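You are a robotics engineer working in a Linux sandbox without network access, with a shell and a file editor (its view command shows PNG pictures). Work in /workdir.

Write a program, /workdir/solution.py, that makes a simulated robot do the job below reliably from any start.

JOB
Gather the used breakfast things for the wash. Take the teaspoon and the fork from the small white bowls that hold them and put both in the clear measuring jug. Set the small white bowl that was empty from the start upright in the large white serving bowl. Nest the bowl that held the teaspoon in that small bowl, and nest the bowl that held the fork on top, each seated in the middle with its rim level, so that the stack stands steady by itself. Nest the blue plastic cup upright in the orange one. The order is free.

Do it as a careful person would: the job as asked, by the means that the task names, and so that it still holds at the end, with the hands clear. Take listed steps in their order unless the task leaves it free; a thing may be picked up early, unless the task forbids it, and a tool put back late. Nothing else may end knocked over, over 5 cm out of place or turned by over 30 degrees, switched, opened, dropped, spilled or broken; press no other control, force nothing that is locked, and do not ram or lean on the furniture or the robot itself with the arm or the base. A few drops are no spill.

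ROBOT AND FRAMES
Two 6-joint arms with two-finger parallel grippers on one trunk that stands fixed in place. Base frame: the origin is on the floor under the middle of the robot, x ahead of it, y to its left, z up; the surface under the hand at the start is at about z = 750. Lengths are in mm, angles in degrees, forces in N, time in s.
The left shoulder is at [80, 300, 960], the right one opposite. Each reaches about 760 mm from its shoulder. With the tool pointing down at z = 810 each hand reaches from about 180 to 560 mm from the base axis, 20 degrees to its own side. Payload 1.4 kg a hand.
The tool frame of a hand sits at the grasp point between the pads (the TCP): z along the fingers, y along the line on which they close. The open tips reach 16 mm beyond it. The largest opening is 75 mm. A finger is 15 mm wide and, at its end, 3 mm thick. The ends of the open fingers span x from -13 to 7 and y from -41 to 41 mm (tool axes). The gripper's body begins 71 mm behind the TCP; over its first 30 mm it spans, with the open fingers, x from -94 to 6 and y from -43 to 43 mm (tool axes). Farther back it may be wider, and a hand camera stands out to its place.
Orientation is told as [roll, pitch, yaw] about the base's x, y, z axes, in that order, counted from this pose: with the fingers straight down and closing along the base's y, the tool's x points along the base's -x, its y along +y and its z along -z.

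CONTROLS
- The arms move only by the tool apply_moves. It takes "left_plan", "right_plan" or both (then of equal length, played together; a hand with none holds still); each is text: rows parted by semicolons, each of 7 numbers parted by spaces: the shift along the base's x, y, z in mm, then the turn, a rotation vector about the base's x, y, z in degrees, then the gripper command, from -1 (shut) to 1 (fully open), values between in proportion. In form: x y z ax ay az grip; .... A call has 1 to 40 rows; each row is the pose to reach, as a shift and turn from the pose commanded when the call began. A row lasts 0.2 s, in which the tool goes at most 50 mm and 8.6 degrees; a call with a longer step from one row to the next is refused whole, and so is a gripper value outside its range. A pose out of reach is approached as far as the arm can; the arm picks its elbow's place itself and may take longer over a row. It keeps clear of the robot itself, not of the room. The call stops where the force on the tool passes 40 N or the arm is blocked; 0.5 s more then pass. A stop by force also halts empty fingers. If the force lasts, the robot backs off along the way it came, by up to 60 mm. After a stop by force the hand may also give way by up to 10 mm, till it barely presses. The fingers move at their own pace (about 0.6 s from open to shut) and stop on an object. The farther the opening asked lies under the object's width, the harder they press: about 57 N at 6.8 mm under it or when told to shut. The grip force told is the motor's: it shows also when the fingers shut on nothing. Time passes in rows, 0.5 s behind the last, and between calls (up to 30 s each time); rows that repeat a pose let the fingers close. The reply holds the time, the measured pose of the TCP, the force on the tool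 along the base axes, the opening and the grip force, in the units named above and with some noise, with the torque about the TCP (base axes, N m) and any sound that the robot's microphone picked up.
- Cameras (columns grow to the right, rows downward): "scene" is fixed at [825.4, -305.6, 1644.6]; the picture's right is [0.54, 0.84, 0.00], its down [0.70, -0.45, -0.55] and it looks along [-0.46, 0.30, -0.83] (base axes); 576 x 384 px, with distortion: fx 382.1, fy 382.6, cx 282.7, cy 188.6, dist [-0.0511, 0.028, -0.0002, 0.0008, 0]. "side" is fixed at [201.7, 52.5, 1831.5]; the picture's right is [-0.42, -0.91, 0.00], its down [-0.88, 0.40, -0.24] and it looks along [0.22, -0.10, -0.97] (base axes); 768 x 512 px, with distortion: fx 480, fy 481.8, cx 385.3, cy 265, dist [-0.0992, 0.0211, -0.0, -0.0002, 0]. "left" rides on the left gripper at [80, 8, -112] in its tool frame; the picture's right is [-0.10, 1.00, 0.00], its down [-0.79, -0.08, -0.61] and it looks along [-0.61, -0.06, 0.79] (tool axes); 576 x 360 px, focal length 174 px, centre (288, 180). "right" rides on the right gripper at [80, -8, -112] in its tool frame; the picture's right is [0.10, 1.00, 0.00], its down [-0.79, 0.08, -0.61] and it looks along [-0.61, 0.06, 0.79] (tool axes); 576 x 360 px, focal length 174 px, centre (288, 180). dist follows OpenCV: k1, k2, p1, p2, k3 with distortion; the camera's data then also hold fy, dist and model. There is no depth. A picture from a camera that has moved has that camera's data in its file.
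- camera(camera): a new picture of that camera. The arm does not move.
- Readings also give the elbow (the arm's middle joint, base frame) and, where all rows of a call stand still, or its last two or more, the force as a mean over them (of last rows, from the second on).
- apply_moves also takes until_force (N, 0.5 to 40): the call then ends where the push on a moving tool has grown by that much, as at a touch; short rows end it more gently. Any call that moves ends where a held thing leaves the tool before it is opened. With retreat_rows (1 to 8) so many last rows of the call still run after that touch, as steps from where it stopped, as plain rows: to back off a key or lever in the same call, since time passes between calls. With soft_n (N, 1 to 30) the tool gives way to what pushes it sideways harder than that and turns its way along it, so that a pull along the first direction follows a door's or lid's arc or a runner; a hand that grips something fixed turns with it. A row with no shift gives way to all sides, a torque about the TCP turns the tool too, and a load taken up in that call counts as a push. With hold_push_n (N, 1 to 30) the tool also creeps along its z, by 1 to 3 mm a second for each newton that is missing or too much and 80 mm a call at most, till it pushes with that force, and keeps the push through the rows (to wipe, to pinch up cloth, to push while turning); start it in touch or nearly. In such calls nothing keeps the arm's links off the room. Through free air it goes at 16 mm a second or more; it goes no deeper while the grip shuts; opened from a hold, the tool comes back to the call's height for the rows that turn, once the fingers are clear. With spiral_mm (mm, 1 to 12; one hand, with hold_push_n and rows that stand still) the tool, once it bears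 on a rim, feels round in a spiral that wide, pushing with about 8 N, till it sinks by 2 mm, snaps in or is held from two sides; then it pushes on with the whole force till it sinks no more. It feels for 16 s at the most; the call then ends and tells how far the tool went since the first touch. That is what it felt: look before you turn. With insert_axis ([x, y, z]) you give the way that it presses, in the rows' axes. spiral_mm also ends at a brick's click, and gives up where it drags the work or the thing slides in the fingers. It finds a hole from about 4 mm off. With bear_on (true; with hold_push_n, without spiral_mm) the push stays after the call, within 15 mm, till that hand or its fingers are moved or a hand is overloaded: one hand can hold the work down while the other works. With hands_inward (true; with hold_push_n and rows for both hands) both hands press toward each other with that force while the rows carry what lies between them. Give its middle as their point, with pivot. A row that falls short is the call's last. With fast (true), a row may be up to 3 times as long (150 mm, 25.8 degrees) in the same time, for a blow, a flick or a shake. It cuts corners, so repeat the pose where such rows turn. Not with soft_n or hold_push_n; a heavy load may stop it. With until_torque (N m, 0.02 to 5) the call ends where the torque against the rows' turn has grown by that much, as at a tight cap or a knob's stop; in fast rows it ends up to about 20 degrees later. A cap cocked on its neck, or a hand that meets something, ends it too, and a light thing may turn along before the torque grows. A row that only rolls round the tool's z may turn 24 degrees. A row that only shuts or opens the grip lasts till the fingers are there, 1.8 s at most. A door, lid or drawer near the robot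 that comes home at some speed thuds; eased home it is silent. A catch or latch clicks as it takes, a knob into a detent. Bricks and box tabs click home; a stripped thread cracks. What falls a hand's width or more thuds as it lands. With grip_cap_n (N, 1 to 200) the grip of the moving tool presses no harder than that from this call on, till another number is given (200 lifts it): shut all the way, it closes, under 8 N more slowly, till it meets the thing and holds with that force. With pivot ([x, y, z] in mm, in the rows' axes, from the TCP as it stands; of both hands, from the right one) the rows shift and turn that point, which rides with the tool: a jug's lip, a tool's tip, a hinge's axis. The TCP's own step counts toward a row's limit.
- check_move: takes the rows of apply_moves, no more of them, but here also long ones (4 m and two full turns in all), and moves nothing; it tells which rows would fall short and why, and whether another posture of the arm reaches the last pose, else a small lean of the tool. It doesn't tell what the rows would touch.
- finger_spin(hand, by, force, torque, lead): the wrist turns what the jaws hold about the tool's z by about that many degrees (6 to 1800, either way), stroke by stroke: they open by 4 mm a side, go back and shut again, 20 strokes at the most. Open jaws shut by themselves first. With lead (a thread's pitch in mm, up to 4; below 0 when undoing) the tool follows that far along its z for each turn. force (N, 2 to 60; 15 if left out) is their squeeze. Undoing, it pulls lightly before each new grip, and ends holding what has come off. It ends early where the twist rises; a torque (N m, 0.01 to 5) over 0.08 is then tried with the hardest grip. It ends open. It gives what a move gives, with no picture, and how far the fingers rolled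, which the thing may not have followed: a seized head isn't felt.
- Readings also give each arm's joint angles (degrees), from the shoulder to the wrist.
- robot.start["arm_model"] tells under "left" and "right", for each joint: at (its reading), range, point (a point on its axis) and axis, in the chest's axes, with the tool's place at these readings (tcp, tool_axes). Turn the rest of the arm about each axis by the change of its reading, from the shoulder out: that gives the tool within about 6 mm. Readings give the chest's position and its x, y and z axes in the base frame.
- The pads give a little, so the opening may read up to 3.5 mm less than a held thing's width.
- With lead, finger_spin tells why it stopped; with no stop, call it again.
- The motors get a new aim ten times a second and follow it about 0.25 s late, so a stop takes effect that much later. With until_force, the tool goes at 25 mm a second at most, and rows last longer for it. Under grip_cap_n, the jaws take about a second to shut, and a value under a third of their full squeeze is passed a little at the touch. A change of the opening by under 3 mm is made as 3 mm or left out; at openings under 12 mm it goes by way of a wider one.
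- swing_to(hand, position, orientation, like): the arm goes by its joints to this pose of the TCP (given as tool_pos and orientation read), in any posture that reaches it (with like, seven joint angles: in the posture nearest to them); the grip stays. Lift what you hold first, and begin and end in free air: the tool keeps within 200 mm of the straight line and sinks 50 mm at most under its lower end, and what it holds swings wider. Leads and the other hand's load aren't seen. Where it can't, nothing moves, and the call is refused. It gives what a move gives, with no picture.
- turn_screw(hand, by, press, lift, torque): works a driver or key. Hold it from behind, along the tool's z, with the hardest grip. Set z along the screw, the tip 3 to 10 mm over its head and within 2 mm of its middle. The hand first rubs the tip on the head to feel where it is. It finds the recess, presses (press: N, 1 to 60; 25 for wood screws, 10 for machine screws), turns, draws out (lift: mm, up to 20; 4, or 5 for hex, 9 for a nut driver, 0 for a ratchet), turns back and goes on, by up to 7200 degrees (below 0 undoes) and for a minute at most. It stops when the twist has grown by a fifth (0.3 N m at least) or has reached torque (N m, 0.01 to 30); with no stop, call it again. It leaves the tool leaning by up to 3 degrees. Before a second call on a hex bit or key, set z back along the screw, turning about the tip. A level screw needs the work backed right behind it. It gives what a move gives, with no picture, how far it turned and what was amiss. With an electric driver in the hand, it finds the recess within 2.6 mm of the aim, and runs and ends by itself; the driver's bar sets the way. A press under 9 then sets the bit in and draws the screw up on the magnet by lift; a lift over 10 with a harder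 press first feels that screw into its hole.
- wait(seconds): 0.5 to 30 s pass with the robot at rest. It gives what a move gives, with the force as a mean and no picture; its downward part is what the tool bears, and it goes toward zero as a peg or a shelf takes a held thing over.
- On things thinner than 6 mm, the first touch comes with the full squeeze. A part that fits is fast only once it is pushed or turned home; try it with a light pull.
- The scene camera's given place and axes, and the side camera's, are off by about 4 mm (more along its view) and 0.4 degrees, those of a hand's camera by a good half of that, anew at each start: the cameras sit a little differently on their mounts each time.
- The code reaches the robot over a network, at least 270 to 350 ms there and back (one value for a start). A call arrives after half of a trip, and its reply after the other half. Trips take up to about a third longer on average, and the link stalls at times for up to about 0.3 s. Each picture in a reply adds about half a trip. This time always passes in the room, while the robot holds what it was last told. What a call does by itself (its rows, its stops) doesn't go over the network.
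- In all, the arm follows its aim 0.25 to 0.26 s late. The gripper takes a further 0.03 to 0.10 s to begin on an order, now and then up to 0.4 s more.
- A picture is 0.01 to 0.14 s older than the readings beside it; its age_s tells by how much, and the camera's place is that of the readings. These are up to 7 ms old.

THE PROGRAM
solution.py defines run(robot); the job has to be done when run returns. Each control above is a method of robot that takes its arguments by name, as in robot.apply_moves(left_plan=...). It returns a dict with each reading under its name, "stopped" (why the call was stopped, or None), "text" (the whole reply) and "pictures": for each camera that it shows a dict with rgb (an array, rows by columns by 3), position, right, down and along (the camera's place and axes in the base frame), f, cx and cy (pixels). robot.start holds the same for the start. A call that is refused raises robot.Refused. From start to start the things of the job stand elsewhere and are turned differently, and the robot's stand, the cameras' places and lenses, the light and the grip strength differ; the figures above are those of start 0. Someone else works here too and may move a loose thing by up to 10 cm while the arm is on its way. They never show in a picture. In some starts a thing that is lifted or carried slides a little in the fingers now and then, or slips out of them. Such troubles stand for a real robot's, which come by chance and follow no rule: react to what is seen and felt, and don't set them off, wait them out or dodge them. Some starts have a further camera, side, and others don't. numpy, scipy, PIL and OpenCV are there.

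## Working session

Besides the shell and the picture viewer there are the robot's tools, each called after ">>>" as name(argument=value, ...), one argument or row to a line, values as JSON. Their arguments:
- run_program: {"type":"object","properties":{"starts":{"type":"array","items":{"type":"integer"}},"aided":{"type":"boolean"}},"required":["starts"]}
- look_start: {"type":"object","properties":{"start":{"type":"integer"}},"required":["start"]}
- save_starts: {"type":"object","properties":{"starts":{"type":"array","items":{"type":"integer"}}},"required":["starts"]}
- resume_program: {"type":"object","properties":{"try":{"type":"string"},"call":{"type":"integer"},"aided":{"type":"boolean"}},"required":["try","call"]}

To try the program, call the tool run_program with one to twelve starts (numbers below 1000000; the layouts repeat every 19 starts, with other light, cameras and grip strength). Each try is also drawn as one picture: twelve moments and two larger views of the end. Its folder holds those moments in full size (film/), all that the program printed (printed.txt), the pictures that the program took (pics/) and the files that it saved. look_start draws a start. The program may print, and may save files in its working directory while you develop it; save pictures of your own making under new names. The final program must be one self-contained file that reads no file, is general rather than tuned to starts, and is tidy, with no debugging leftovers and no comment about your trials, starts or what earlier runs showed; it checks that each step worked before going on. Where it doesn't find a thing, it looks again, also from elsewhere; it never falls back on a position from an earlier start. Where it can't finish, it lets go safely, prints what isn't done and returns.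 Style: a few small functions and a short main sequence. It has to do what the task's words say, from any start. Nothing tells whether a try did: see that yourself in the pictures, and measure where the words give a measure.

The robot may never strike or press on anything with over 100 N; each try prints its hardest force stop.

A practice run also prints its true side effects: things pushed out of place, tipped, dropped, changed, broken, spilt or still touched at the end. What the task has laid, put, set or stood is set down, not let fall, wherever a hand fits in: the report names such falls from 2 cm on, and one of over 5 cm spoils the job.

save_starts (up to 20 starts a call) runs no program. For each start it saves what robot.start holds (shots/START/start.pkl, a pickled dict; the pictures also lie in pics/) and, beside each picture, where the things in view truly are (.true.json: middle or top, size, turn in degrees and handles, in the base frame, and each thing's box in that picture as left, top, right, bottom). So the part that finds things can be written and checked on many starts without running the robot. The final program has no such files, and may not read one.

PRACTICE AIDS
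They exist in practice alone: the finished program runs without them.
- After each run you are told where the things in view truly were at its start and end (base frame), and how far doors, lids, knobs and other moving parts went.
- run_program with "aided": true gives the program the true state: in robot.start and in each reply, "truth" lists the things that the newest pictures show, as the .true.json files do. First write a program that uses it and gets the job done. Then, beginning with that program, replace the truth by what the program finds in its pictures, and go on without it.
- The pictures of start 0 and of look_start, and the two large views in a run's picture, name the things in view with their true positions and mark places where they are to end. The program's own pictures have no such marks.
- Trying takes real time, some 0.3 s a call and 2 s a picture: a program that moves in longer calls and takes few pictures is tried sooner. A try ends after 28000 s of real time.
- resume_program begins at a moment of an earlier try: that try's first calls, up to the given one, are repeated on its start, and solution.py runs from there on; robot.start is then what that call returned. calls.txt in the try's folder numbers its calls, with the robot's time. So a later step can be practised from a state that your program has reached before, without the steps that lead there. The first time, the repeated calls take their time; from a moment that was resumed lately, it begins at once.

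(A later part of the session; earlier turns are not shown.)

```bash
cd /workdir; python3 -c "
import json,glob,pickle
for s in range(19):
    T={}
    for f in glob.glob(f'shots/{s}/pics/*.true.json'):
        for t in json.load(open(f))['things']:
            if 'centre' in t: T[(t['name'],tuple(t['centre']))]=t
    d=pickle.load(open(f'shots/{s}/start.pkl','rb'))
    o=f'{s:2d} '
    for k in sorted(T):
        t=T[k]
        if t['name'] in('hanging loop','microfibre cloth','tumbler'): continue
        o+=f\"{t['name'][:4]}{[int(x) for x in t['centre'][:2]]}\"+(f\"@{t['yaw']:.0f}\" if t['name'] in ('fork','teaspoon','measuring jug') else '')+' '
    print(o.replace(', ',','), d['left_tool_pos'],d['right_tool_pos'],d['chest position'], T[k]['foot_top_z'][0])
"; sed -n 1,1p truth_all.txt; cut -d'[' -f1 truth_all.txt | sort | uniq -c | grep -v -- --
```

```text
 0 cere[330,30] cere[330,240] cere[350,-180] fork[350,-180]@-90 meas[510,-45]@-90 plas[485,-213] plas[586,-235] serv[550,250] teas[330,29]@-90  [397.7, 303.2, 885.6] [394.3, -300.9, 884.7] [-0.0, 0.1, 960.2] 750.0
 1 cere[480,30] cere[480,240] cere[500,-180] fork[500,-180]@-90 meas[681,-96]@-8 plas[709,-233] plas[737,-335] serv[700,250] teas[480,29]@-90  [398.0, 299.5, 885.0] [399.7, -300.1, 884.6] [-0.0, -0.1, 959.9] 750.0
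 2 cere[380,30] cere[380,240] cere[400,-180] fork[400,-180]@-90 meas[578,-59]@95 plas[591,-304] plas[645,-205] serv[600,250] teas[380,29]@-90  [396.8, 302.7, 885.1] [397.9, -302.0, 884.2] [-0.2, 0.0, 960.0] 750.0
 3 cere[380,30] cere[380,240] cere[400,-180] fork[400,-180]@-90 meas[560,-45]@-90 plas[538,-295] plas[661,-255] serv[600,250] teas[380,29]@-90  [397.2, 297.4, 884.9] [397.6, -299.5, 884.2] [0.2, -0.2, 960.0] 750.0
 4 cere[380,30] cere[380,240] cere[400,-180] fork[400,-180]@-90 meas[560,-45]@-90 plas[567,-257] plas[670,-180] serv[600,250] teas[380,29]@-90  [398.7, 303.1, 884.6] [399.0, -299.4, 884.1] [-0.1, 0.1, 959.9] 750.0
 5 cere[430,80] cere[430,290] cere[450,-130] fork[450,-130]@-90 meas[642,-40]@-2 plas[581,-238] plas[706,-166] serv[650,300] teas[430,79]@-90  [396.2, 300.0, 886.4] [397.4, -301.8, 884.2] [0.2, 0.0, 960.3] 750.0
 6 cere[380,-70] cere[380,140] cere[400,-280] fork[400,-280]@-90 meas[560,-145]@-90 plas[637,-448] plas[670,-280] serv[600,150] teas[380,-71]@-90  [397.0, 300.1, 885.8] [394.1, -302.9, 884.7] [-0.1, -0.1, 960.0] 750.0
 7 cere[380,80] cere[380,290] cere[400,-130] fork[400,-130]@-90 meas[560,5]@-90 plas[541,-255] plas[657,-161] serv[600,300] teas[380,79]@-90  [398.1, 300.2, 886.3] [397.8, -300.7, 884.8] [-0.1, -0.0, 960.0] 750.0
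 8 cere[330,-70] cere[330,140] cere[350,-280] fork[350,-280]@-90 meas[504,-192]@-89 plas[485,-414] plas[607,-338] serv[550,150] teas[330,-71]@-90  [397.8, 299.6, 885.4] [397.6, -299.9, 884.8] [-0.0, 0.1, 959.8] 750.0
 9 cere[430,80] cere[430,290] cere[450,-130] fork[450,-130]@-90 meas[591,50]@89 plas[570,-291] plas[711,-192] serv[650,300] teas[430,79]@-90  [397.1, 300.7, 884.9] [398.1, -301.6, 884.3] [-0.0, 0.0, 960.1] 750.0
10 cere[380,-70] cere[380,140] cere[400,-280] fork[400,-280]@-90 meas[552,-104]@92 plas[538,-326] plas[670,-280] serv[600,150] teas[380,-71]@-90  [397.7, 300.4, 884.6] [393.6, -300.1, 884.5] [0.2, -0.0, 959.9] 750.0
11 cere[430,-20] cere[430,190] cere[450,-230] fork[450,-230]@-90 meas[610,-95]@-90 plas[570,-454] plas[641,-236] serv[650,200] teas[430,-21]@-90  [398.2, 297.5, 885.5] [397.7, -299.5, 884.2] [0.1, 0.2, 960.1] 750.0
12 cere[430,-20] cere[430,190] cere[450,-230] fork[450,-230]@-90 meas[642,-111]@171 plas[583,-243] plas[711,-272] serv[650,200] teas[430,-21]@-90  [397.6, 299.7, 885.4] [397.6, -299.9, 884.4] [0.0, 0.1, 960.1] 750.0
13 cere[330,-70] cere[330,140] cere[350,-280] fork[350,-280]@-90 meas[494,-94]@80 plas[498,-270] plas[581,-390] serv[550,150] teas[330,-71]@-90  [397.8, 297.3, 886.3] [398.3, -302.9, 884.7] [-0.0, -0.1, 960.3] 750.0
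14 cere[430,-20] cere[430,190] cere[450,-230] fork[450,-230]@-90 meas[605,-87]@-88 plas[622,-251] plas[719,-242] serv[650,200] teas[430,-21]@-90  [396.4, 302.5, 884.6] [394.3, -299.6, 884.5] [0.0, -0.0, 960.1] 750.0
15 cere[430,80] cere[430,290] cere[450,-130] fork[450,-130]@-90 meas[581,54]@91 plas[655,-310] plas[656,-207] serv[650,300] teas[430,79]@-90  [397.6, 303.2, 887.0] [395.5, -302.6, 885.2] [-0.1, -0.0, 960.0] 750.0
16 cere[430,80] cere[430,290] cere[450,-130] fork[450,-130]@-90 meas[610,5]@-90 plas[690,-132] plas[702,-280] serv[650,300] teas[430,79]@-90  [398.0, 301.0, 885.3] [393.9, -300.6, 884.5] [-0.1, -0.1, 960.0] 750.0
17 cere[430,-20] cere[430,190] cere[450,-230] fork[450,-230]@-90 meas[644,-113]@-10 plas[620,-382] plas[713,-256] serv[650,200] teas[430,-21]@-90  [397.7, 299.2, 885.5] [398.3, -299.4, 884.3] [-0.1, 0.1, 959.9] 750.0
18 cere[430,80] cere[430,290] cere[450,-130] fork[450,-130]@-90 meas[610,5]@-90 plas[609,-140] plas[671,-248] serv[650,300] teas[430,79]@-90  [397.7, 298.6, 884.6] [397.7, -300.5, 883.9] [-0.1, -0.1, 959.9] 750.0
-- 0
     57    cereal bowl 
     19    fork 
     19    measuring jug 
     14    microfibre cloth 
     38    plastic cup 
     19    serving bowl 
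     19    teaspoon 
     38    tumbler 
```

>>> look_start(
  start=9,
)

```text
time: 0.0
left_tool_pos: [397.1, 300.7, 884.9]
left_orientation: [0.1, 0.0, -0.2]
left_ft_force: [-1.3, -0.5, -0.4]
left_torque: [-0.01, 0.02, 0.02]
left_opening: 74.9
left_grasp_force: 0.0
left_joint angles: [0.0, 26.8, 0.0, 93.3, 59.9, 90.1, -0.3]
left_elbow: [199.0, 300.0, 1196.0]
right_tool_pos: [398.1, -301.6, 884.3]
right_orientation: [0.0, -0.2, 0.1]
right_ft_force: [-0.3, 0.2, 0.4]
right_torque: [-0.01, 0.04, 0.03]
right_opening: 74.9
right_grasp_force: 0.1
right_joint angles: [-0.2, 26.8, 0.0, 93.3, 59.7, 90.0, -0.3]
right_elbow: [199.0, -300.7, 1196.0]
chest position: [-0.0, 0.0, 960.1]
chest axes: [[1.0, 0.0, 0.0], [0.0, 1.0, 0.0], [0.0, 0.0, 1.0]]
pictures: runs/002_start9/pics/000_scene.png, runs/002_start9/pics/000_right.png, runs/002_start9/pics/000_left.png, runs/002_start9/pics/000_side.png
```

```bash
cd /workdir; cat > kin.py <<'EOF'
import numpy as np
from scipy.spatial.transform import Rotation as Rot
R0 = np.diag([-1., 1., -1.])
def rv(v): return Rot.from_rotvec(np.asarray(v,float)).as_matrix()
def rod(a, t):
    x,y,z=a; c,s=np.cos(t),np.sin(t); C=1-c
    return np.array([[c+x*x*C,x*y*C-z*s,x*z*C+y*s],[y*x*C+z*s,c+y*y*C,y*z*C-x*s],[z*x*C-y*s,z*y*C+x*s,c+z*z*C]])
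def logm(R):
    return Rot.from_matrix(R).as_rotvec()
def from_rpy(o): return Rot.from_euler('xyz', o, degrees=True).as_matrix() @ R0
def to_rpy(R): return Rot.from_matrix(R @ R0).as_euler('xyz', degrees=True)
class Kin:
    def __init__(s, start, hand):
        m = start['arm_model'][hand]; k=[0,1,3,4,5,6]
        c=np.array(start['chest position'])
        s.at=np.radians(np.array(m['at'])[k]); s.rng=np.radians(np.array(m['range'])[k])
        s.pt=np.array(m['point'])[k]+c; s.ax=np.array(m['axis'])[k]; s.ax/=np.linalg.norm(s.ax,axis=1)[:,None]
        s.tcp=np.array(m['tcp'])+c; s.R=Rot.from_matrix(np.array(m['tool_axes']).T).as_matrix()
    def fk(s,q):
        R=np.eye(3); t=np.zeros(3); P=[];A=[]
        for i in range(6):
            P.append(R@s.pt[i]+t); A.append(R@s.ax[i])
            Ri=rod(s.ax[i],q[i]-s.at[i])
            t=t+R@(s.pt[i]-Ri@s.pt[i]); R=R@Ri
        return R@s.tcp+t, R@s.R, np.array(P), np.array(A)
    def ik(s,p,R,q=None,n=60):
        q=s.at.copy() if q is None else q.copy()
        for _ in range(n):
            p1,R1,P,A=s.fk(q)
            e=np.r_[p-p1,200*logm(R@R1.T)]
            if np.linalg.norm(e)<0.1: break
            J=np.vstack([np.cross(A,p1-P).T,200*A.T])
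            d=np.linalg.solve(J.T@J+100*np.eye(6),J.T@e)
            d*=min(1,0.4/np.abs(d).max())
            q=np.clip(q+d,s.rng[:,0],s.rng[:,1])
        return q,np.linalg.norm(e)
EOF
python3 - <<'EOF'
import pickle, numpy as np
from kin import *
d=pickle.load(open('shots/0/start.pkl','rb'))
K=Kin(d,'left')
p,R,P,A=K.fk(K.at); print(p,R,from_rpy(d['left_orientation']))
print(np.linalg.norm(P[2]-P[1]),np.linalg.norm(P[3]-P[2]))
for z in (810,850,950):
  for th in (0,15,30,45,60,75):
    o=[]
    for roll in (0,90):
        R=rod([0,1,0],-np.radians(th))@rod([0,0,1],np.radians(roll))@R0
        best=0
        q=None
        for x in range(300,900,5):
            q,e=K.ik(np.array([x,300,z]),R,q)
            if e<1: best=x;qb=q
        o.append((best-60,np.degrees(qb).round()))
    print(z,th,o)
EOF
```

```text
[397.6 303.2 885.8] [[-9.99997750e-01  2.91800601e-04  2.10110134e-03]
 [ 3.08179798e-04  9.99969536e-01  7.79943020e-03]
 [-2.09876145e-03  7.80006017e-03 -9.99967377e-01]] [[-9.99998477e-01 -1.21845916e-05  1.74528583e-03]
 [ 0.00000000e+00  9.99975631e-01  6.98126030e-03]
 [-1.74532837e-03  6.98124966e-03 -9.99974108e-01]]
263.99162865515257 252.15578518051097
810 0 [(485, array([ 0., 80., 14., 86., 90.,  0.])), (525, array([-5., 76., 23., 82., 90., 85.]))]
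810 15 [(545, array([ 0., 74., 25., 66., 90.,  0.])), (590, array([-5., 80., 16., 69., 89., 86.]))]
810 30 [(610, array([ 0., 76., 24., 50., 90.,  0.])), (650, array([-4., 79., 22., 48., 88., 86.]))]
810 45 [(670, array([ 0., 79., 25., 31., 90.,  0.])), (705, array([-4., 88., 14., 33., 87., 87.]))]
810 60 [(720, array([ 0., 84., 25., 12., 90.,  0.])), (740, array([-4., 89., 23.,  8., 86., 88.]))]
810 75 [(755, array([ 0., 95., 14., -4., 90.,  0.])), (760, array([ -4., 100.,  14.,  -9.,  86.,  89.]))]
850 0 [(475, array([ 0., 73., 20., 88., 90.,  0.])), (515, array([-5., 70., 25., 85., 90., 85.]))]
850 15 [(540, array([ 0., 75., 14., 76., 90.,  0.])), (580, array([-5., 71., 24., 70., 89., 85.]))]
850 30 [(605, array([ 0., 77., 14., 60., 90.,  0.])), (645, array([-4., 77., 18., 55., 88., 86.]))]
850 45 [(665, array([ 0., 75., 24., 36., 90.,  0.])), (700, array([-4., 80., 21., 34., 87., 87.]))]
850 60 [(720, array([ 0., 83., 17., 20., 90.,  0.])), (740, array([-4., 83., 25., 12., 86., 88.]))]
850 75 [(755, array([ 0., 86., 24., -5., 90.,  0.])), (765, array([-4., 95., 14., -4., 86., 89.]))]
950 0 [(415, array([ 0., 46., 46., 87., 90.,  0.])), (455, array([-6., 46., 48., 87., 90., 84.]))]
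950 15 [(500, array([ 0., 61., 18., 86., 90.,  0.])), (545, array([-5., 61., 22., 83., 89., 85.]))]
950 30 [(570, array([ 0., 65., 14., 71., 90.,  0.])), (615, array([-5., 66., 16., 68., 88., 86.]))]
950 45 [(640, array([ 0., 68., 14., 53., 90.,  0.])), (680, array([-4., 72., 14., 49., 87., 87.]))]
950 60 [(700, array([ 0., 70., 20., 30., 90.,  0.])), (730, array([-4., 75., 20., 25., 86., 88.]))]
950 75 [(745, array([ 0., 73., 27.,  5., 90.,  0.])), (765, array([-4., 84., 14.,  7., 86., 89.]))]
```

>>> save_starts(
  starts=[19,20,21,22,23,24,25,26,27,28,29,30,31,32,33,34,35,36,37,38],
)

```text
shots/19: start.pkl, pics/000_scene.true.json, pics/000_right.true.json, pics/000_left.true.json, pics/000_side.true.json
shots/20: start.pkl, pics/000_scene.true.json, pics/000_right.true.json, pics/000_left.true.json, pics/000_side.true.json
shots/21: start.pkl, pics/000_scene.true.json, pics/000_right.true.json, pics/000_left.true.json, pics/000_side.true.json
shots/22: start.pkl, pics/000_scene.true.json, pics/000_right.true.json, pics/000_left.true.json, pics/000_side.true.json
shots/23: start.pkl, pics/000_scene.true.json, pics/000_right.true.json, pics/000_left.true.json, pics/000_side.true.json
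shots/24: start.pkl, pics/000_scene.true.json, pics/000_right.true.json, pics/000_left.true.json, pics/000_side.true.json
shots/25: start.pkl, pics/000_scene.true.json, pics/000_right.true.json, pics/000_left.true.json, pics/000_side.true.json
shots/26: start.pkl, pics/000_scene.true.json, pics/000_right.true.json, pics/000_left.true.json, pics/000_side.true.json
shots/27: start.pkl, pics/000_scene.true.json, pics/000_right.true.json, pics/000_left.true.json, pics/000_side.true.json
shots/28: start.pkl, pics/000_scene.true.json, pics/000_right.true.json, pics/000_left.true.json, pics/000_side.true.json
shots/29: start.pkl, pics/000_scene.true.json, pics/000_right.true.json, pics/000_left.true.json, pics/000_side.true.json
shots/30: start.pkl, pics/000_scene.true.json, pics/000_right.true.json, pics/000_left.true.json, pics/000_side.true.json
shots/31: start.pkl, pics/000_scene.true.json, pics/000_right.true.json, pics/000_left.true.json, pics/000_side.true.json
shots/32: start.pkl, pics/000_scene.true.json, pics/000_right.true.json, pics/000_left.true.json, pics/000_side.true.json
shots/33: start.pkl, pics/000_scene.true.json, pics/000_right.true.json, pics/000_left.true.json, pics/000_side.true.json
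shots/34: start.pkl, pics/000_scene.true.json, pics/000_right.true.json, pics/000_left.true.json, pics/000_side.true.json
shots/35: start.pkl, pics/000_scene.true.json, pics/000_right.true.json, pics/000_left.true.json, pics/000_side.true.json
shots/36: start.pkl, pics/000_scene.true.json, pics/000_right.true.json, pics/000_left.true.json, pics/000_side.true.json
shots/37: start.pkl, pics/000_scene.true.json, pics/000_right.true.json, pics/000_left.true.json, pics/000_side.true.json
shots/38: start.pkl, pics/000_scene.true.json, pics/000_right.true.json, pics/000_left.true.json, pics/000_side.true.json
```

```bash
cd /workdir; cat > solution.py <<'EOF'
import sys, os, pickle, time
import numpy as np
from scipy.spatial.transform import Rotation as Rot
def run(robot):
    print(os.getcwd(), os.listdir('.'), os.path.exists('/workdir/kin.py'), sys.version, os.cpu_count())
    print([m for m in dir(robot) if not m.startswith('_')])
    print(robot.start.keys())
    print(robot.start.get('truth'))
    t=time.time()
    r=robot.apply_moves(left_plan="0 0 30 0 -5 0 1; 0 0 60 0 -10 0 1; 0 0 90 0 -15 0 1; 0 0 120 0 -20 0 1", right_plan="0 0 30 0 -5 0 1; 0 0 60 0 -10 0 1; 0 0 90 0 -15 0 1; 0 0 120 0 -20 0 1")
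    print(time.time()-t, r.keys(), r['pictures'].keys()); print(r['text'])
    t=time.time()
    r=robot.wait(seconds=1)
    print(time.time()-t, r.keys(), r['pictures'].keys()); print(r['text'])
    t=time.time()
    r=robot.camera(camera='left')
    print(time.time()-t, r.keys(), r['pictures'].keys()); print(r['text'])
    r=robot.check_move(left_plan="100 0 0 0 0 0 1; 400 0 0 0 0 0 1")
    print(r)
    r=robot.apply_moves(left_plan="0 0 0 0 0 0 -1; 0 0 0 0 0 0 -1")
    print(r['pictures'].keys()); print(r['text'])
    r=robot.camera(camera='left')
    r=robot.swing_to(hand='right', position=[450,-300,980], orientation=[0,-30,60])
    print(r['pictures'].keys()); print(r['text'])
    r=robot.camera(camera='right')
    r=robot.camera(camera='scene')
    open('hello.txt','w').write('x')
EOF
```

```text
(no output)
```

>>> run_program(
  starts=[0],
  aided=true,
)

```text
start 0: the program ran to its end; ended at 9 s after 9 calls; force stops 0; side effects: none; picture: runs/004_start0/film.png
truly, at the start (base frame, mm): teaspoon middle [330.0, 29.0, 814.0], turned -90.0 degrees; measuring jug middle [510.0, -45.0, 822.0], turned -90.0 degrees; fork middle [350.0, -180.0, 828.0], turned -90.0 degrees; cereal bowl middle [330.0, 240.0, 784.0], turned -90.0 degrees; serving bowl middle [550.0, 250.0, 800.0], turned -90.0 degrees; cereal bowl middle [330.0, 30.0, 784.0], turned -90.0 degrees; cereal bowl top [330.0, 240.0, 758.0], turned -90.0 degrees; cereal bowl middle [350.0, -180.0, 784.0], turned -90.0 degrees; bowl top [330.0, 30.0, 758.0], turned -90.0 degrees; plastic cup middle [485.0, -213.0, 800.0], turned -89.0 degrees; plastic beaker top [586.0, -235.0, 754.0], turned 167.0 degrees; plastic cup middle [586.0, -235.0, 800.0], turned 167.0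 degrees; tumbler middle [560.0, -475.0, 796.0], turned -90.0 degrees; tumbler middle [572.0, -568.0, 796.0], turned -90.0 degrees; microfibre cloth middle [665.0, 64.0, 768.0], its own corners [[556.0, 96.0, 755.0], [665.0, 60.0, 753.0], [713.0, 23.0, 753.0], [667.0, 60.0, 791.0]], 31% lying open; hanging loop middle [704.0, -4.0, 753.0]
truly, at the end (base frame, mm): teaspoon middle [330.0, 29.0, 814.0], turned -90.0 degrees; measuring jug middle [510.0, -45.0, 822.0], turned -90.0 degrees; fork middle [350.0, -180.0, 828.0], turned -90.0 degrees; cereal bowl middle [330.0, 240.0, 784.0], turned -90.0 degrees; serving bowl middle [550.0, 250.0, 800.0], turned -90.0 degrees; cereal bowl middle [330.0, 30.0, 784.0], turned -90.0 degrees; cereal bowl top [330.0, 240.0, 758.0], turned -90.0 degrees; cereal bowl middle [350.0, -180.0, 784.0], turned -90.0 degrees; bowl top [330.0, 30.0, 758.0], turned -90.0 degrees; plastic cup middle [485.0, -213.0, 800.0], turned -89.0 degrees; plastic beaker top [586.0, -235.0, 754.0], turned 167.0 degrees; plastic cup middle [586.0, -235.0, 800.0], turned 167.0 degrees; tumbler middle [560.0, -475.0, 796.0], turned -90.0 degrees; tumbler middle [572.0, -568.0, 796.0], turned -90.0 degrees; microfibre cloth middle [665.0, 64.0, 768.0], its own corners [[556.0, 96.0, 755.0], [665.0, 60.0, 753.0], [713.0, 23.0, 753.0], [667.0, 60.0, 791.0]], 31% lying open
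 -90.0}, {'name': 'plastic cup', 'centre': [485.0, -213.0, 800.0], 'size': [74.0, 72.0, 100.0], 'yaw': -89.0, 'tilt': 0, 'foot_top_z': [750.0, 850.0]}, {'name': 'plastic beaker', 'top': [586.0, -235.0, 754.0], 'size': [39.0, 39.0], 'yaw': 167.0}, {'name': 'plastic cup', 'centre': [586.0, -235.0, 800.0], 'size': [74.0, 72.0, 100.0], 'yaw': 167.0, 'tilt': 0, 'foot_top_z': [750.0, 850.0]}, {'name': 'tumbler', 'centre': [560.0, -475.0, 796.0], 'size': [80.0, 78.0, 92.0], 'yaw': -90.0, 'tilt': 0, 'foot_top_z': [750.0, 842.0]}, {'name': 'tumbler', 'centre': [572.0, -568.0, 796.0], 'size': [80.0, 78.0, 92.0], 'yaw': -90.0, 'tilt': 0, 'foot_top_z': [750.0, 842.0]}, {'name': 'microfibre cloth', 'centre': [665.0, 64.0, 768.0], 'corners': [[749.0, 71.0, 758.0], [590.0, 123.0, 768.0], [556.0, 96.0, 755.0], [656.0, -7.0, 777.0]], 'top_z': 800.0, 'own_corners': [[556.0, 96.0, 755.0], [665.0, 60.0, 753.0], [713.0, 23.0, 753.0], [667.0, 60.0, 791.0]], 'lies_open': 0.31}], 'pictures': {}}
dict_keys([])
time: 5.7
left_tool_pos: [398.5, 303.0, 1001.8]
left_orientation: [0.5, -19.5, 0.1]
left_ft_force: [-0.3, 0.2, -1.1]
left_mean force: [-0.17, 0.41, -1.63]
left_torque: [0.04, -0.07, 0.0]
left_opening: 0.0
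left_grasp_force: 42.0
left_joint angles: [-0.3, 6.1, 0.0, 93.0, 61.3, 90.4, -0.2]
left_elbow: [108.1, 300.1, 1222.0]
right_tool_pos: [394.7, -302.4, 999.8]
right_orientation: [-0.5, -18.8, 0.2]
right_ft_force: [-0.6, 0.9, -1.5]
right_mean force: [-0.5, 0.39, -2.17]
right_torque: [0.0, -0.04, 0.03]
right_opening: 74.9
right_grasp_force: 0.1
right_joint angles: [-0.2, 5.9, 0.0, 93.5, 61.7, 90.4, -0.4]
right_elbow: [107.1, -300.1, 1222.9]
left joints allow a turn about the tool's z of: [120.0, -120.0]
chest position: [-0.0, 0.1, 960.2]
chest axes: [[1.0, 0.0, 0.0], [0.0, 1.0, 0.0], [0.0, 0.0, 1.0]]
dict_keys([])
time: 7.5
left_tool_pos: [398.5, 303.0, 1001.9]
left_orientation: [0.5, -19.6, 0.1]
left_ft_force: [0.2, -0.3, -1.4]
left_torque: [-0.01, -0.06, 0.03]
left_opening: 0.0
left_grasp_force: 42.0
left_joint angles: [-0.3, 6.1, 0.0, 93.0, 61.3, 90.4, -0.2]
left_elbow: [108.1, 300.1, 1222.0]
right_tool_pos: [448.7, -299.7, 980.9]
right_orientation: [-0.2, -29.8, 59.8]
right_ft_force: [-5.0, 1.3, -2.3]
right_torque: [-0.09, 0.01, -0.05]
right_opening: 74.9
right_grasp_force: 0.0
right_joint angles: [-5.9, 17.3, 0.0, 84.9, 64.4, 63.1, -62.5]
right_elbow: [158.0, -309.9, 1212.0]
chest position: [-0.0, 0.1, 960.2]
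chest axes: [[1.0, 0.0, 0.0], [0.0, 1.0, 0.0], [0.0, 0.0, 1.0]]
```

```bash
cd /workdir; ls -R runs/004_start0 | head -50; cut -c1-400 runs/004_start0/printed.txt | head -110; cat runs/004_start0/calls.txt
```

```text
runs/004_start0:
calls.txt
film
film.png
hello.txt
pics
printed.txt
solution.py

runs/004_start0/film:
00_0s.png
01_0s.png
02_6s.png
03_6s.png
04_6s.png
05_6s.png
06_8s.png
07_8s.png
08_8s.png
09_8s.png
10_9s.png
11_9s.png

runs/004_start0/pics:
000_left.json
000_left.png
000_right.json
000_right.png
000_scene.json
000_scene.png
000_side.json
000_side.png
003_left.json
003_left.png
007_left.json
007_left.png
009_right.json
009_right.png
010_scene.json
010_scene.png
/workdir/runs/004_start0 ['.link', 'solution.py', 'printed.txt', 'pics'] True 3.13.15 (main, Aug  5 2026, 12:25:43) [GCC 15.3.0] 2
['Refused', 'start']
dict_keys(['stopped', 'text', 'time', 'left_tool_pos', 'left_orientation', 'left_ft_force', 'left_torque', 'left_opening', 'left_grasp_force', 'left_joint angles', 'left_elbow', 'right_tool_pos', 'right_orientation', 'right_ft_force', 'right_torque', 'right_opening', 'right_grasp_force', 'right_joint angles', 'right_elbow', 'chest position', 'chest axes', 'truth', 'pictures', 'arm_model'])
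[{'name': 'teaspoon', 'centre': [330.0, 29.0, 814.0], 'size': [140.0, 29.0, 14.0], 'yaw': -90.0, 'tilt': 0, 'foot_top_z': [807.0, 822.0], 'handles': [[330.0, 48.0, 814.0]]}, {'name': 'measuring jug', 'centre': [510.0, -45.0, 822.0], 'size': [173.0, 120.0, 145.0], 'yaw': -90.0, 'tilt': 0, 'foot_top_z': [750.0, 895.0], 'handles': [[510.0, -125.0, 830.0]]}, {'name': 'fork', 'centre': [350.0, -180.0, 
1.6270692348480225 dict_keys(['stopped', 'text', 'time', 'left_tool_pos', 'left_orientation', 'left_ft_force', 'left_torque', 'left_opening', 'left_grasp_force', 'left_joint angles', 'left_elbow', 'right_tool_pos', 'right_orientation', 'right_ft_force', 'right_torque', 'right_opening', 'right_grasp_force', 'right_joint angles', 'right_elbow', "left joints allow a turn about the tool's z of", "righ
time: 1.5
left_tool_pos: [398.0, 303.1, 999.6]
left_orientation: [0.5, -19.4, 0.1]
left_ft_force: [-3.9, 0.1, -3.5]
left_torque: [0.02, -0.05, -0.01]
left_opening: 74.9
left_grasp_force: 0.0
left_joint angles: [-0.3, 6.2, 0.0, 93.4, 61.1, 90.4, -0.2]
left_elbow: [108.1, 300.1, 1222.0]
right_tool_pos: [395.1, -302.5, 999.3]
right_orientation: [-0.5, -18.9, 0.2]
right_ft_force: [-2.8, 1.1, -3.5]
right_torque: [-0.01, -0.06, -0.05]
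right_opening: 74.9
right_grasp_force: 0.0
right_joint angles: [-0.2, 6.0, 0.0, 93.6, 61.5, 90.3, -0.4]
right_elbow: [107.1, -300.1, 1222.9]
left joints allow a turn about the tool's z of: [120.0, -120.0]
right joints allow a turn about the tool's z of: [120.0, -120.0]
chest position: [-0.0, 0.1, 960.2]
chest axes: [[1.0, 0.0, 0.0], [0.0, 1.0, 0.0], [0.0, 0.0, 1.0]]
1.4554073810577393 dict_keys(['stopped', 'text', 'time', 'left_tool_pos', 'left_orientation', 'left_ft_force', 'left_mean force', 'left_torque', 'left_opening', 'left_grasp_force', 'left_joint angles', 'left_elbow', 'right_tool_pos', 'right_orientation', 'right_ft_force', 'right_mean force', 'right_torque', 'right_opening', 'right_grasp_force', 'right_joint angles', 'right_elbow', 'chest position'
time: 3.3
left_tool_pos: [398.3, 302.9, 1000.1]
left_orientation: [0.5, -19.4, 0.1]
left_ft_force: [-1.4, 0.4, -2.5]
left_mean force: [-0.76, 0.05, -2.18]
left_torque: [-0.02, -0.02, 0.03]
left_opening: 74.9
left_grasp_force: 0.1
left_joint angles: [-0.3, 6.1, 0.0, 93.3, 61.1, 90.4, -0.2]
left_elbow: [108.1, 300.1, 1222.0]
right_tool_pos: [394.6, -302.4, 999.7]
right_orientation: [-0.5, -18.8, 0.2]
right_ft_force: [-0.4, 0.0, -1.4]
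right_mean force: [-0.69, 0.46, -2.39]
right_torque: [0.0, -0.04, -0.03]
right_opening: 74.9
right_grasp_force: 0.0
right_joint angles: [-0.2, 5.9, 0.0, 93.5, 61.7, 90.4, -0.4]
right_elbow: [107.1, -300.1, 1222.9]
chest position: [-0.0, 0.1, 960.2]
chest axes: [[1.0, 0.0, 0.0], [0.0, 1.0, 0.0], [0.0, 0.0, 1.0]]
0.6820926666259766 dict_keys(['stopped', 'text', 'taken', 'truth', 'pictures']) dict_keys(['left'])
taken
{'stopped': None, 'text': 'left hand would fall short: row 2 (row 2: joint 4 at its end (1 is at the shoulder); short by 245.0 mm and 0.0 degrees; no clear posture reaches the last pose from here)', 'left hand would fall short': 'row 2 (row 2: joint 4 at its end (1 is at the shoulder); short by 245.0 mm and 0.0 degrees; no clear posture reaches the last pose from here)', 'truth': [{'name': 'teaspo
dict_keys([])
time: 5.7
left_tool_pos: [398.5, 303.0, 1001.8]
left_orientation: [0.5, -19.5, 0.1]
left_ft_force: [-0.3, 0.2, -1.1]
left_mean force: [-0.17, 0.41, -1.63]
left_torque: [0.04, -0.07, 0.0]
left_opening: 0.0
left_grasp_force: 42.0
left_joint angles: [-0.3, 6.1, 0.0, 93.0, 61.3, 90.4, -0.2]
left_elbow: [108.1, 300.1, 1222.0]
right_tool_pos: [394.7, -302.4, 999.8]
right_orientation: [-0.5, -18.8, 0.2]
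right_ft_force: [-0.6, 0.9, -1.5]
right_mean force: [-0.5, 0.39, -2.17]
right_torque: [0.0, -0.04, 0.03]
right_opening: 74.9
right_grasp_force: 0.1
right_joint angles: [-0.2, 5.9, 0.0, 93.5, 61.7, 90.4, -0.4]
right_elbow: [107.1, -300.1, 1222.9]
left joints allow a turn about the tool's z of: [120.0, -120.0]
chest position: [-0.0, 0.1, 960.2]
chest axes: [[1.0, 0.0, 0.0], [0.0, 1.0, 0.0], [0.0, 0.0, 1.0]]
dict_keys([])
time: 7.5
left_tool_pos: [398.5, 303.0, 1001.9]
left_orientation: [0.5, -19.6, 0.1]
left_ft_force: [0.2, -0.3, -1.4]
left_torque: [-0.01, -0.06, 0.03]
left_opening: 0.0
left_grasp_force: 42.0
left_joint angles: [-0.3, 6.1, 0.0, 93.0, 61.3, 90.4, -0.2]
left_elbow: [108.1, 300.1, 1222.0]
right_tool_pos: [448.7, -299.7, 980.9]
right_orientation: [-0.2, -29.8, 59.8]
right_ft_force: [-5.0, 1.3, -2.3]
right_torque: [-0.09, 0.01, -0.05]
right_opening: 74.9
right_grasp_force: 0.0
right_joint angles: [-5.9, 17.3, 0.0, 84.9, 64.4, 63.1, -62.5]
right_elbow: [158.0, -309.9, 1212.0]
chest position: [-0.0, 0.1, 960.2]
chest axes: [[1.0, 0.0, 0.0], [0.0, 1.0, 0.0], [0.0, 0.0, 1.0]]
1 1.5 s apply_moves
2 3.3 s wait
3 3.6 s camera
4 4.1 s check_move
5 5.7 s apply_moves
6 6.0 s camera
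7 7.5 s swing_to
8 7.8 s camera
9 8.3 s camera
```

```bash
cd /workdir; cat > devlib.py <<'EOF'
import sys, os, pickle, time
import numpy as np
from kin import *
class Arm:
    def __init__(s, robot, hand):
        s.robot=robot; s.hand=hand; s.K=Kin(robot.start,hand); s.grip=1.0; s.take(robot.start)
    def take(s,r):
        h=s.hand
        s.p=np.array(r[h+'_tool_pos']); s.R=from_rpy(r[h+'_orientation']); s.q=np.radians(np.array(r[h+'_joint angles'])[[0,1,3,4,5,6]])
        s.f=np.array(r[h+'_ft_force']); s.open=r[h+'_opening']; s.gf=r[h+'_grasp_force']; s.last=r
        return r
    def rows(s,rows,**kw):
        txt='; '.join(' '.join(f'{v:.2f}' for v in r) for r in rows)
        return s.take(s.robot.apply_moves(**{s.hand+'_plan':txt},**kw))
    def move(s,p,R=None,step=35,turn=7,**kw):
        d=np.asarray(p)-s.p; w=np.degrees(logm(R@s.R.T)) if R is not None else np.zeros(3)
        n=max(1,int(np.ceil(max(np.linalg.norm(d)/step,np.linalg.norm(w)/turn))))
        return s.rows([np.r_[d*k/n,w*k/n,s.grip] for k in range(1,n+1)],**kw)
    def shift(s,d,w=(0,0,0),step=35,turn=7,**kw):
        d=np.asarray(d,float); w=np.asarray(w,float)
        n=max(1,int(np.ceil(max(np.linalg.norm(d)/step,np.linalg.norm(w)/turn))))
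        return s.rows([np.r_[d*k/n,w*k/n,s.grip] for k in range(1,n+1)],**kw)
    def jaws(s,mm,**kw):
        s.grip=max(-1,min(1,mm/37.5-1))
        return s.rows([np.r_[np.zeros(6),s.grip]]*2,**kw)
    def pose(s,p,tilt,roll,side=0):
        j1=s.K.pt[0]; az=np.arctan2(p[1]-j1[1],p[0]-j1[0])
        return rod([0,0,1],az)@rod([0,1,0],-np.radians(tilt))@rod([1,0,0],np.radians(side))@rod([0,0,1],np.radians(roll))@R0
    def say(s,tag=''):
        print(tag,s.hand,'t',s.last['time'],'p',s.p,'o',to_rpy(s.R).round(1),'f',s.f,'open',s.open,'gf',s.gf,'stop',s.last['stopped'])
class Log:
    def __init__(s,robot): s.robot=robot; s.items=[]
    def snap(s,cam,arm=None,tag=''):
        r=s.robot.camera(camera=cam); p=r['pictures'][cam]
        s.items.append(dict(cam=cam,pic=p,truth=r.get('truth'),read={k:v for k,v in arm.last.items() if k not in('pictures','truth','text')} if arm else None,tag=tag))
        return p
    def save(s): pickle.dump(dict(start=s.robot.start,items=s.items),open('log.pkl','wb'))
EOF
cat > solution.py <<'EOF'
import sys; sys.path.insert(0,'/workdir')
from devlib import *
def run(robot):
    L=Arm(robot,'left'); Rr=Arm(robot,'right'); log=Log(robot)
    T=robot.start['truth']
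    for A in (L,Rr):
        A.move(A.p+[0,0,110],A.pose(A.p,25,0))
    log.snap('scene'); log.snap('side')
    rng=np.random.default_rng(1)
    for A,sg in ((L,1),(Rr,-1)):
        home=A.p.copy()
        for (x,y,z,t,r) in [(450,250,980,30,0),(450,250,980,30,60),(450,250,980,30,95),(450,250,980,30,0),(450,250,980,30,-60),(450,250,980,30,-95),(550,200,990,40,-90),(450,50,990,30,-90),(450,-100,990,40,-90),(450,-100,990,40,0),(450,50,990,30,60),(600,200,990,50,30),(650,250,990,55,0),(350,100,970,10,0),(450,250,980,30,0)]:
            p=np.array([x,sg*y,z]); A.move(p,A.pose(p,t,sg*r)); A.say()
            log.snap(A.hand,A)
        p=np.array([300,sg*450,1000]); A.move(p,A.pose(p,20,0))
    log.snap('scene'); log.snap('side')
    log.save()
EOF
```

```text
(no output)
```

>>> run_program(
  starts=[3,5],
  aided=true,
)

```text
start 3: the program ran to its end; ended at 98 s after 68 calls; force stops 0; side effects: none; picture: runs/005_start3/film.png
truly, at the start (base frame, mm): teaspoon middle [380.0, 29.0, 814.0], turned -90.0 degrees; measuring jug middle [560.0, -45.0, 822.0], turned -90.0 degrees; fork middle [400.0, -180.0, 828.0], turned -90.0 degrees; cereal bowl middle [380.0, 240.0, 784.0], turned -90.0 degrees; serving bowl middle [600.0, 250.0, 800.0], turned -90.0 degrees; cereal bowl middle [380.0, 30.0, 784.0], turned -90.0 degrees; cereal bowl top [380.0, 240.0, 758.0], turned -90.0 degrees; cereal bowl middle [400.0, -180.0, 784.0], turned -90.0 degrees; bowl top [380.0, 30.0, 758.0], turned -90.0 degrees; plastic cup middle [538.0, -295.0, 800.0], turned 132.0 degrees; plastic beaker top [661.0, -255.0, 754.0], turned 92.0 degrees; plastic cup middle [661.0, -255.0, 800.0], turned 92.0 degrees; tumbler middle [610.0, -475.0, 796.0],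 turned -90.0 degrees; tumbler middle [622.0, -568.0, 796.0], turned -90.0 degrees; microfibre cloth middle [715.0, 64.0, 768.0], its own corners [[606.0, 96.0, 755.0], [715.0, 60.0, 753.0], [763.0, 23.0, 753.0], [717.0, 60.0, 791.0]], 31% lying open
truly, at the end (base frame, mm): teaspoon middle [380.0, 29.0, 814.0], turned -90.0 degrees; measuring jug middle [560.0, -45.0, 822.0], turned -90.0 degrees; fork middle [400.0, -180.0, 828.0], turned -90.0 degrees; cereal bowl middle [380.0, 240.0, 784.0], turned -90.0 degrees; serving bowl middle [600.0, 250.0, 800.0], turned -90.0 degrees; cereal bowl middle [380.0, 30.0, 784.0], turned -90.0 degrees; cereal bowl top [380.0, 240.0, 758.0], turned -90.0 degrees; cereal bowl middle [400.0, -180.0, 784.0], turned -90.0 degrees; bowl top [380.0, 30.0, 758.0], turned -90.0 degrees; plastic cup middle [538.0, -295.0, 800.0], turned 132.0 degrees; plastic beaker top [661.0, -255.0, 754.0], turned 92.0 degrees; tumbler middle [610.0, -475.0, 796.0], turned -90.0 degrees; tumbler middle [622.0, -568.0, 796.0], turned -90.0 degrees
1.000e-01 -1.019e+02] f [-3.6  2.   0.1] open 74.9 gf 0.1 stop None
 left t 26.1 p [452.7  50.8 992.8] o [ 3.140e+01  1.000e-01 -1.226e+02] f [-4.2  3.4 -1.5] open 74.9 gf 0.0 stop None
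 left t 28.6 p [ 447.6 -100.3  989. ] o [  38.8   -0.4 -135.1] f [-6.8  8.  -3.1] open 74.9 gf 0.0 stop None
 left t 32.5 p [ 450.  -102.6  992. ] o [  1.4 -40.4 -47. ] f [-5.9  4.4 -2.8] open 74.9 gf 0.0 stop None
 left t 36.4 p [454.9  46.4 984.4] o [-26.6 -14.5  30.7] f [-0.6 -1.4 -0.9] open 74.9 gf 0.1 stop None
 left t 39.2 p [592.8 202.  992.7] o [-30.7 -40.7  31.5] f [-3.8 -0.5 -0.6] open 74.9 gf 0.0 stop None
 left t 41.3 p [648.4 249.4 990.8] o [ -0.7 -55.1  -5. ] f [-9.  -0.4 -2.2] open 74.9 gf 0.1 stop None
 left t 44.9 p [356.7 100.9 964.8] o [  0.7 -10.1 -34.7] f [-4.5  4.1 -3.5] open 74.9 gf 0.1 stop None
 left t 47.6 p [448.6 249.5 982.5] o [  0.  -29.7  -7.5] f [ 6.5 -1.3  2.4] open 74.9 gf 0.1 stop None
 right t 52.0 p [ 446.5 -250.6  980.2] o [  0.1 -29.7   6.9] f [ 0.3 -1.1  0.7] open 74.9 gf 0.0 stop None
 right t 55.2 p [ 454.2 -246.5  978.3] o [ 26.1 -15.3 -55.9] f [5.4 0.9 2.2] open 74.9 gf 0.1 stop None
 right t 57.8 p [ 448.8 -248.4  981. ] o [ 29.8   2.6 -86.9] f [ 2.4 -0.8  3.3] open 74.9 gf 0.1 stop None
 right t 62.0 p [ 450.3 -252.2  981.6] o [  1.2 -30.2   6.4] f [-2.6 -2.  -2.5] open 74.9 gf 0.1 stop None
 right t 65.4 p [ 449.9 -249.7  977.2] o [-26.1 -14.2  70.7] f [-1.6 -0.9 -1.2] open 74.9 gf 0.0 stop None
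 right t 67.8 p [ 450.7 -251.   979.7] o [-30.    2.3 101.7] f [4.5 0.7 1.8] open 74.9 gf 0.0 stop None
 right t 69.9 p [ 545.8 -202.   989.9] o [-39.9   0.4 102. ] f [-5.1 -2.7 -1.3] open 74.9 gf 0.2 stop None
 right t 72.5 p [454.2 -49.4 992.5] o [-31.    0.  122.4] f [-6.6 -6.2 -3. ] open 74.9 gf 0.0 stop None
 right t 74.9 p [446.7  98.4 992. ] o [-39.2  -0.3 135.5] f [-5.6 -8.3 -2.7] open 74.9 gf 0.2 stop None
 right t 79.0 p [451.3 103.7 992.7] o [ -1.  -40.5  47. ] f [-9.5 -9.6 -5.1] open 74.9 gf 0.1 stop None
 right t 82.7 p [453.  -47.4 983.5] o [ 26.4 -14.2 -30.6] f [6.  4.9 1.7] open 74.9 gf 0.1 stop None
 right t 85.7 p [ 595.6 -200.   995.4] o [ 30.9 -40.9 -32.1] f [ 1.5  0.1 -0.2] open 74.9 gf 0.1 stop None
 right t 88.0 p [ 649.4 -251.4  989. ] o [  0.3 -54.8   5.3] f [-8.7  0.8 -1.6] open 74.9 gf 0.2 stop None
 right t 91.4 p [ 355.6 -103.   971. ] o [ -0.5 -10.3  34.7] f [-0.2 -0.6 -0.9] open 74.9 gf 0.1 stop None
 right t 94.2 p [ 450.2 -249.5  978.6] o [ -0.4 -29.7   8. ] f [ 0.2  0.5 -0.2] open 74.9 gf 0.0 stop None

start 5: the program ran to its end; ended at 98 s after 68 calls; force stops 0; side effects: none; picture: runs/005_start5/film.png
truly, at the start (base frame, mm): teaspoon middle [430.0, 79.0, 814.0], turned -90.0 degrees; measuring jug middle [642.0, -40.0, 822.0], turned -2.0 degrees; fork middle [450.0, -130.0, 828.0], turned -90.0 degrees; cereal bowl middle [430.0, 290.0, 784.0], turned -90.0 degrees; serving bowl middle [650.0, 300.0, 800.0], turned -90.0 degrees; cereal bowl middle [430.0, 80.0, 784.0], turned -90.0 degrees; cereal bowl top [430.0, 290.0, 758.0], turned -90.0 degrees; cereal bowl middle [450.0, -130.0, 784.0], turned -90.0 degrees; bowl top [430.0, 80.0, 758.0], turned -90.0 degrees; plastic cup middle [581.0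, -238.0, 800.0], turned -179.0 degrees; tumbler middle [660.0, -425.0, 796.0], turned -90.0 degrees; plastic cup middle [706.0, -166.0, 800.0], turned 70.0 degrees; tumbler middle [672.0, -518.0, 796.0], turned -90.0 degrees; microfibre cloth middle [765.0, 114.0, 768.0], its own corners [[656.0, 146.0, 755.0], [765.0, 110.0, 753.0], [813.0, 73.0, 753.0], [767.0, 110.0, 791.0]], 31% lying open
truly, at the end (base frame, mm): teaspoon middle [430.0, 79.0, 814.0], turned -90.0 degrees; measuring jug middle [642.0, -40.0, 822.0], turned -2.0 degrees; fork middle [450.0, -130.0, 828.0], turned -90.0 degrees; cereal bowl middle [430.0, 290.0, 784.0], turned -90.0 degrees; serving bowl middle [650.0, 300.0, 800.0], turned -90.0 degrees; cereal bowl middle [430.0, 80.0, 784.0], turned -90.0 degrees; cereal bowl top [430.0, 290.0, 758.0], turned -90.0 degrees; cereal bowl middle [450.0, -130.0, 784.0], turned -90.0 degrees; bowl top [430.0, 80.0, 758.0], turned -90.0 degrees; plastic cup middle [581.0, -238.0, 800.0], turned -179.0 degrees; tumbler middle [660.0, -425.0, 796.0], turned -90.0 degrees; tumbler middle [672.0, -518.0, 796.0], turned -90.0 degrees
o [ 3.990e+01  1.000e-01 -1.018e+02] f [-4.9  2.3 -1.6] open 75.0 gf 0.1 stop None
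 left t 26.5 p [454.8  50.  994.4] o [  31.2    0.2 -122.6] f [-3.9  2.7 -3. ] open 75.0 gf 0.1 stop None
 left t 28.9 p [447.4 -98.1 988.1] o [  38.8   -0.2 -135.4] f [-5.1  8.5 -3. ] open 75.0 gf 0.0 stop None
 left t 33.0 p [ 450.3 -103.5  991.9] o [  1.4 -40.3 -47. ] f [-6.8  5.4 -4.2] open 75.0 gf 0.2 stop None
 left t 36.6 p [454.1  49.1 983.4] o [-26.5 -14.4  30.8] f [ 5.1 -2.7  0.9] open 75.0 gf 0.0 stop None
 left t 39.5 p [592.3 199.3 992. ] o [-30.8 -40.6  31.9] f [-9.7  1.3 -2. ] open 75.0 gf 0.0 stop None
 left t 41.9 p [651.4 250.6 992.6] o [ -0.7 -55.2  -5.1] f [-10.2   0.   -3.9] open 75.0 gf 0.1 stop None
 left t 45.3 p [354.6 101.  966.6] o [  0.6 -10.1 -35. ] f [-2.   0.9 -1.8] open 75.0 gf 0.1 stop None
 left t 47.9 p [449.5 249.3 980.4] o [  0.2 -29.4  -7.2] f [ 3.1 -0.9  1.8] open 75.0 gf 0.0 stop None
 right t 52.4 p [ 446.8 -251.6  980. ] o [  0.  -30.    7.1] f [-7.1 -0.8 -2.6] open 75.0 gf 0.1 stop None
 right t 55.6 p [ 453.1 -246.8  978.8] o [ 26.1 -15.  -55.6] f [4.9 0.7 2.4] open 75.0 gf 0.0 stop None
 right t 58.2 p [ 451.2 -250.8  979.4] o [ 29.8   2.  -87.3] f [4.1 0.6 2. ] open 75.0 gf 0.0 stop None
 right t 62.4 p [ 448.8 -250.9  983.9] o [  1.4 -29.8   6. ] f [-3.3 -0.9 -2.7] open 75.0 gf 0.1 stop None
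 right t 65.6 p [ 450.8 -249.5  975.9] o [-26.  -14.1  70.8] f [3.9 0.3 0.2] open 75.0 gf 0.0 stop None
 right t 68.0 p [ 449.  -251.1  980.4] o [-30.2   2.3 101.6] f [ 0.5  0.6 -0.1] open 75.0 gf 0.0 stop None
 right t 70.2 p [ 548.1 -199.6  993.3] o [-40.1   0.3 102.4] f [-0.4 -1.1  1.6] open 75.0 gf 0.0 stop None
 right t 72.8 p [452.7 -51.4 992.5] o [-30.9   0.4 122.5] f [-1.5 -0.3  0.2] open 75.0 gf 0.1 stop None
 right t 75.2 p [449.6  97.9 988.4] o [-39.2  -0.4 134.8] f [-5.  -7.6 -2.1] open 75.0 gf 0.1 stop None
 right t 79.2 p [448.8 104.2 992.1] o [ -1.5 -40.8  47.3] f [-1.7  0.2  0.1] open 75.0 gf 0.0 stop None
 right t 82.8 p [454.4 -48.4 983.7] o [ 26.6 -14.2 -30.7] f [4.8 3.  0.9] open 75.0 gf 0.0 stop None
 right t 85.6 p [ 593.3 -202.3  992.9] o [ 30.8 -40.7 -31.9] f [-10.   -0.8  -2.4] open 75.0 gf 0.0 stop None
 right t 88.0 p [ 650.1 -247.5  991. ] o [  0.9 -55.    4.6] f [-4.3  0.1 -0.9] open 75.0 gf 0.1 stop None
 right t 91.4 p [ 354.4 -101.4  966.1] o [ -0.6 -10.3  35.2] f [ 3.2  1.5 -0.6] open 75.0 gf 0.0 stop None
 right t 94.0 p [ 448.8 -250.7  980.8] o [ -0.2 -29.6   7.7] f [7.2 1.1 2.2] open 75.0 gf 0.1 stop None
```

```bash
cd /workdir
cat > mont.py <<'EOF'
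import sys,cv2,numpy as np
def mont(ims,cols,out,labels=None,size=None):
    ims=[cv2.imread(i) if isinstance(i,str) else i for i in ims]
    h,w=ims[0].shape[:2]
    if size: w,h=size
    ims=[cv2.resize(i,(w,h),interpolation=cv2.INTER_AREA if i.shape[1]>w else cv2.INTER_CUBIC).copy() for i in ims]
    for k,i in enumerate(ims): cv2.putText(i,str(labels[k] if labels else k),(4,18),0,0.6,(0,255,255),2)
    while len(ims)%cols: ims.append(np.zeros_like(ims[0]))
    cv2.imwrite(out,np.vstack([np.hstack(ims[r:r+cols]) for r in range(0,len(ims),cols)]))
if __name__=='__main__':
    import os
    fs=sys.argv[3:]; mont(fs,int(sys.argv[2]),sys.argv[1],[os.path.basename(f)[:-4] for f in fs])
EOF
python3 mont.py viz/a.png 3 $(ls runs/005_start3/pics/*_left.png | sed -n '2p;3p;4p;6p;7p;8p;9p;10p;15p')
```

```text
(no output)
```

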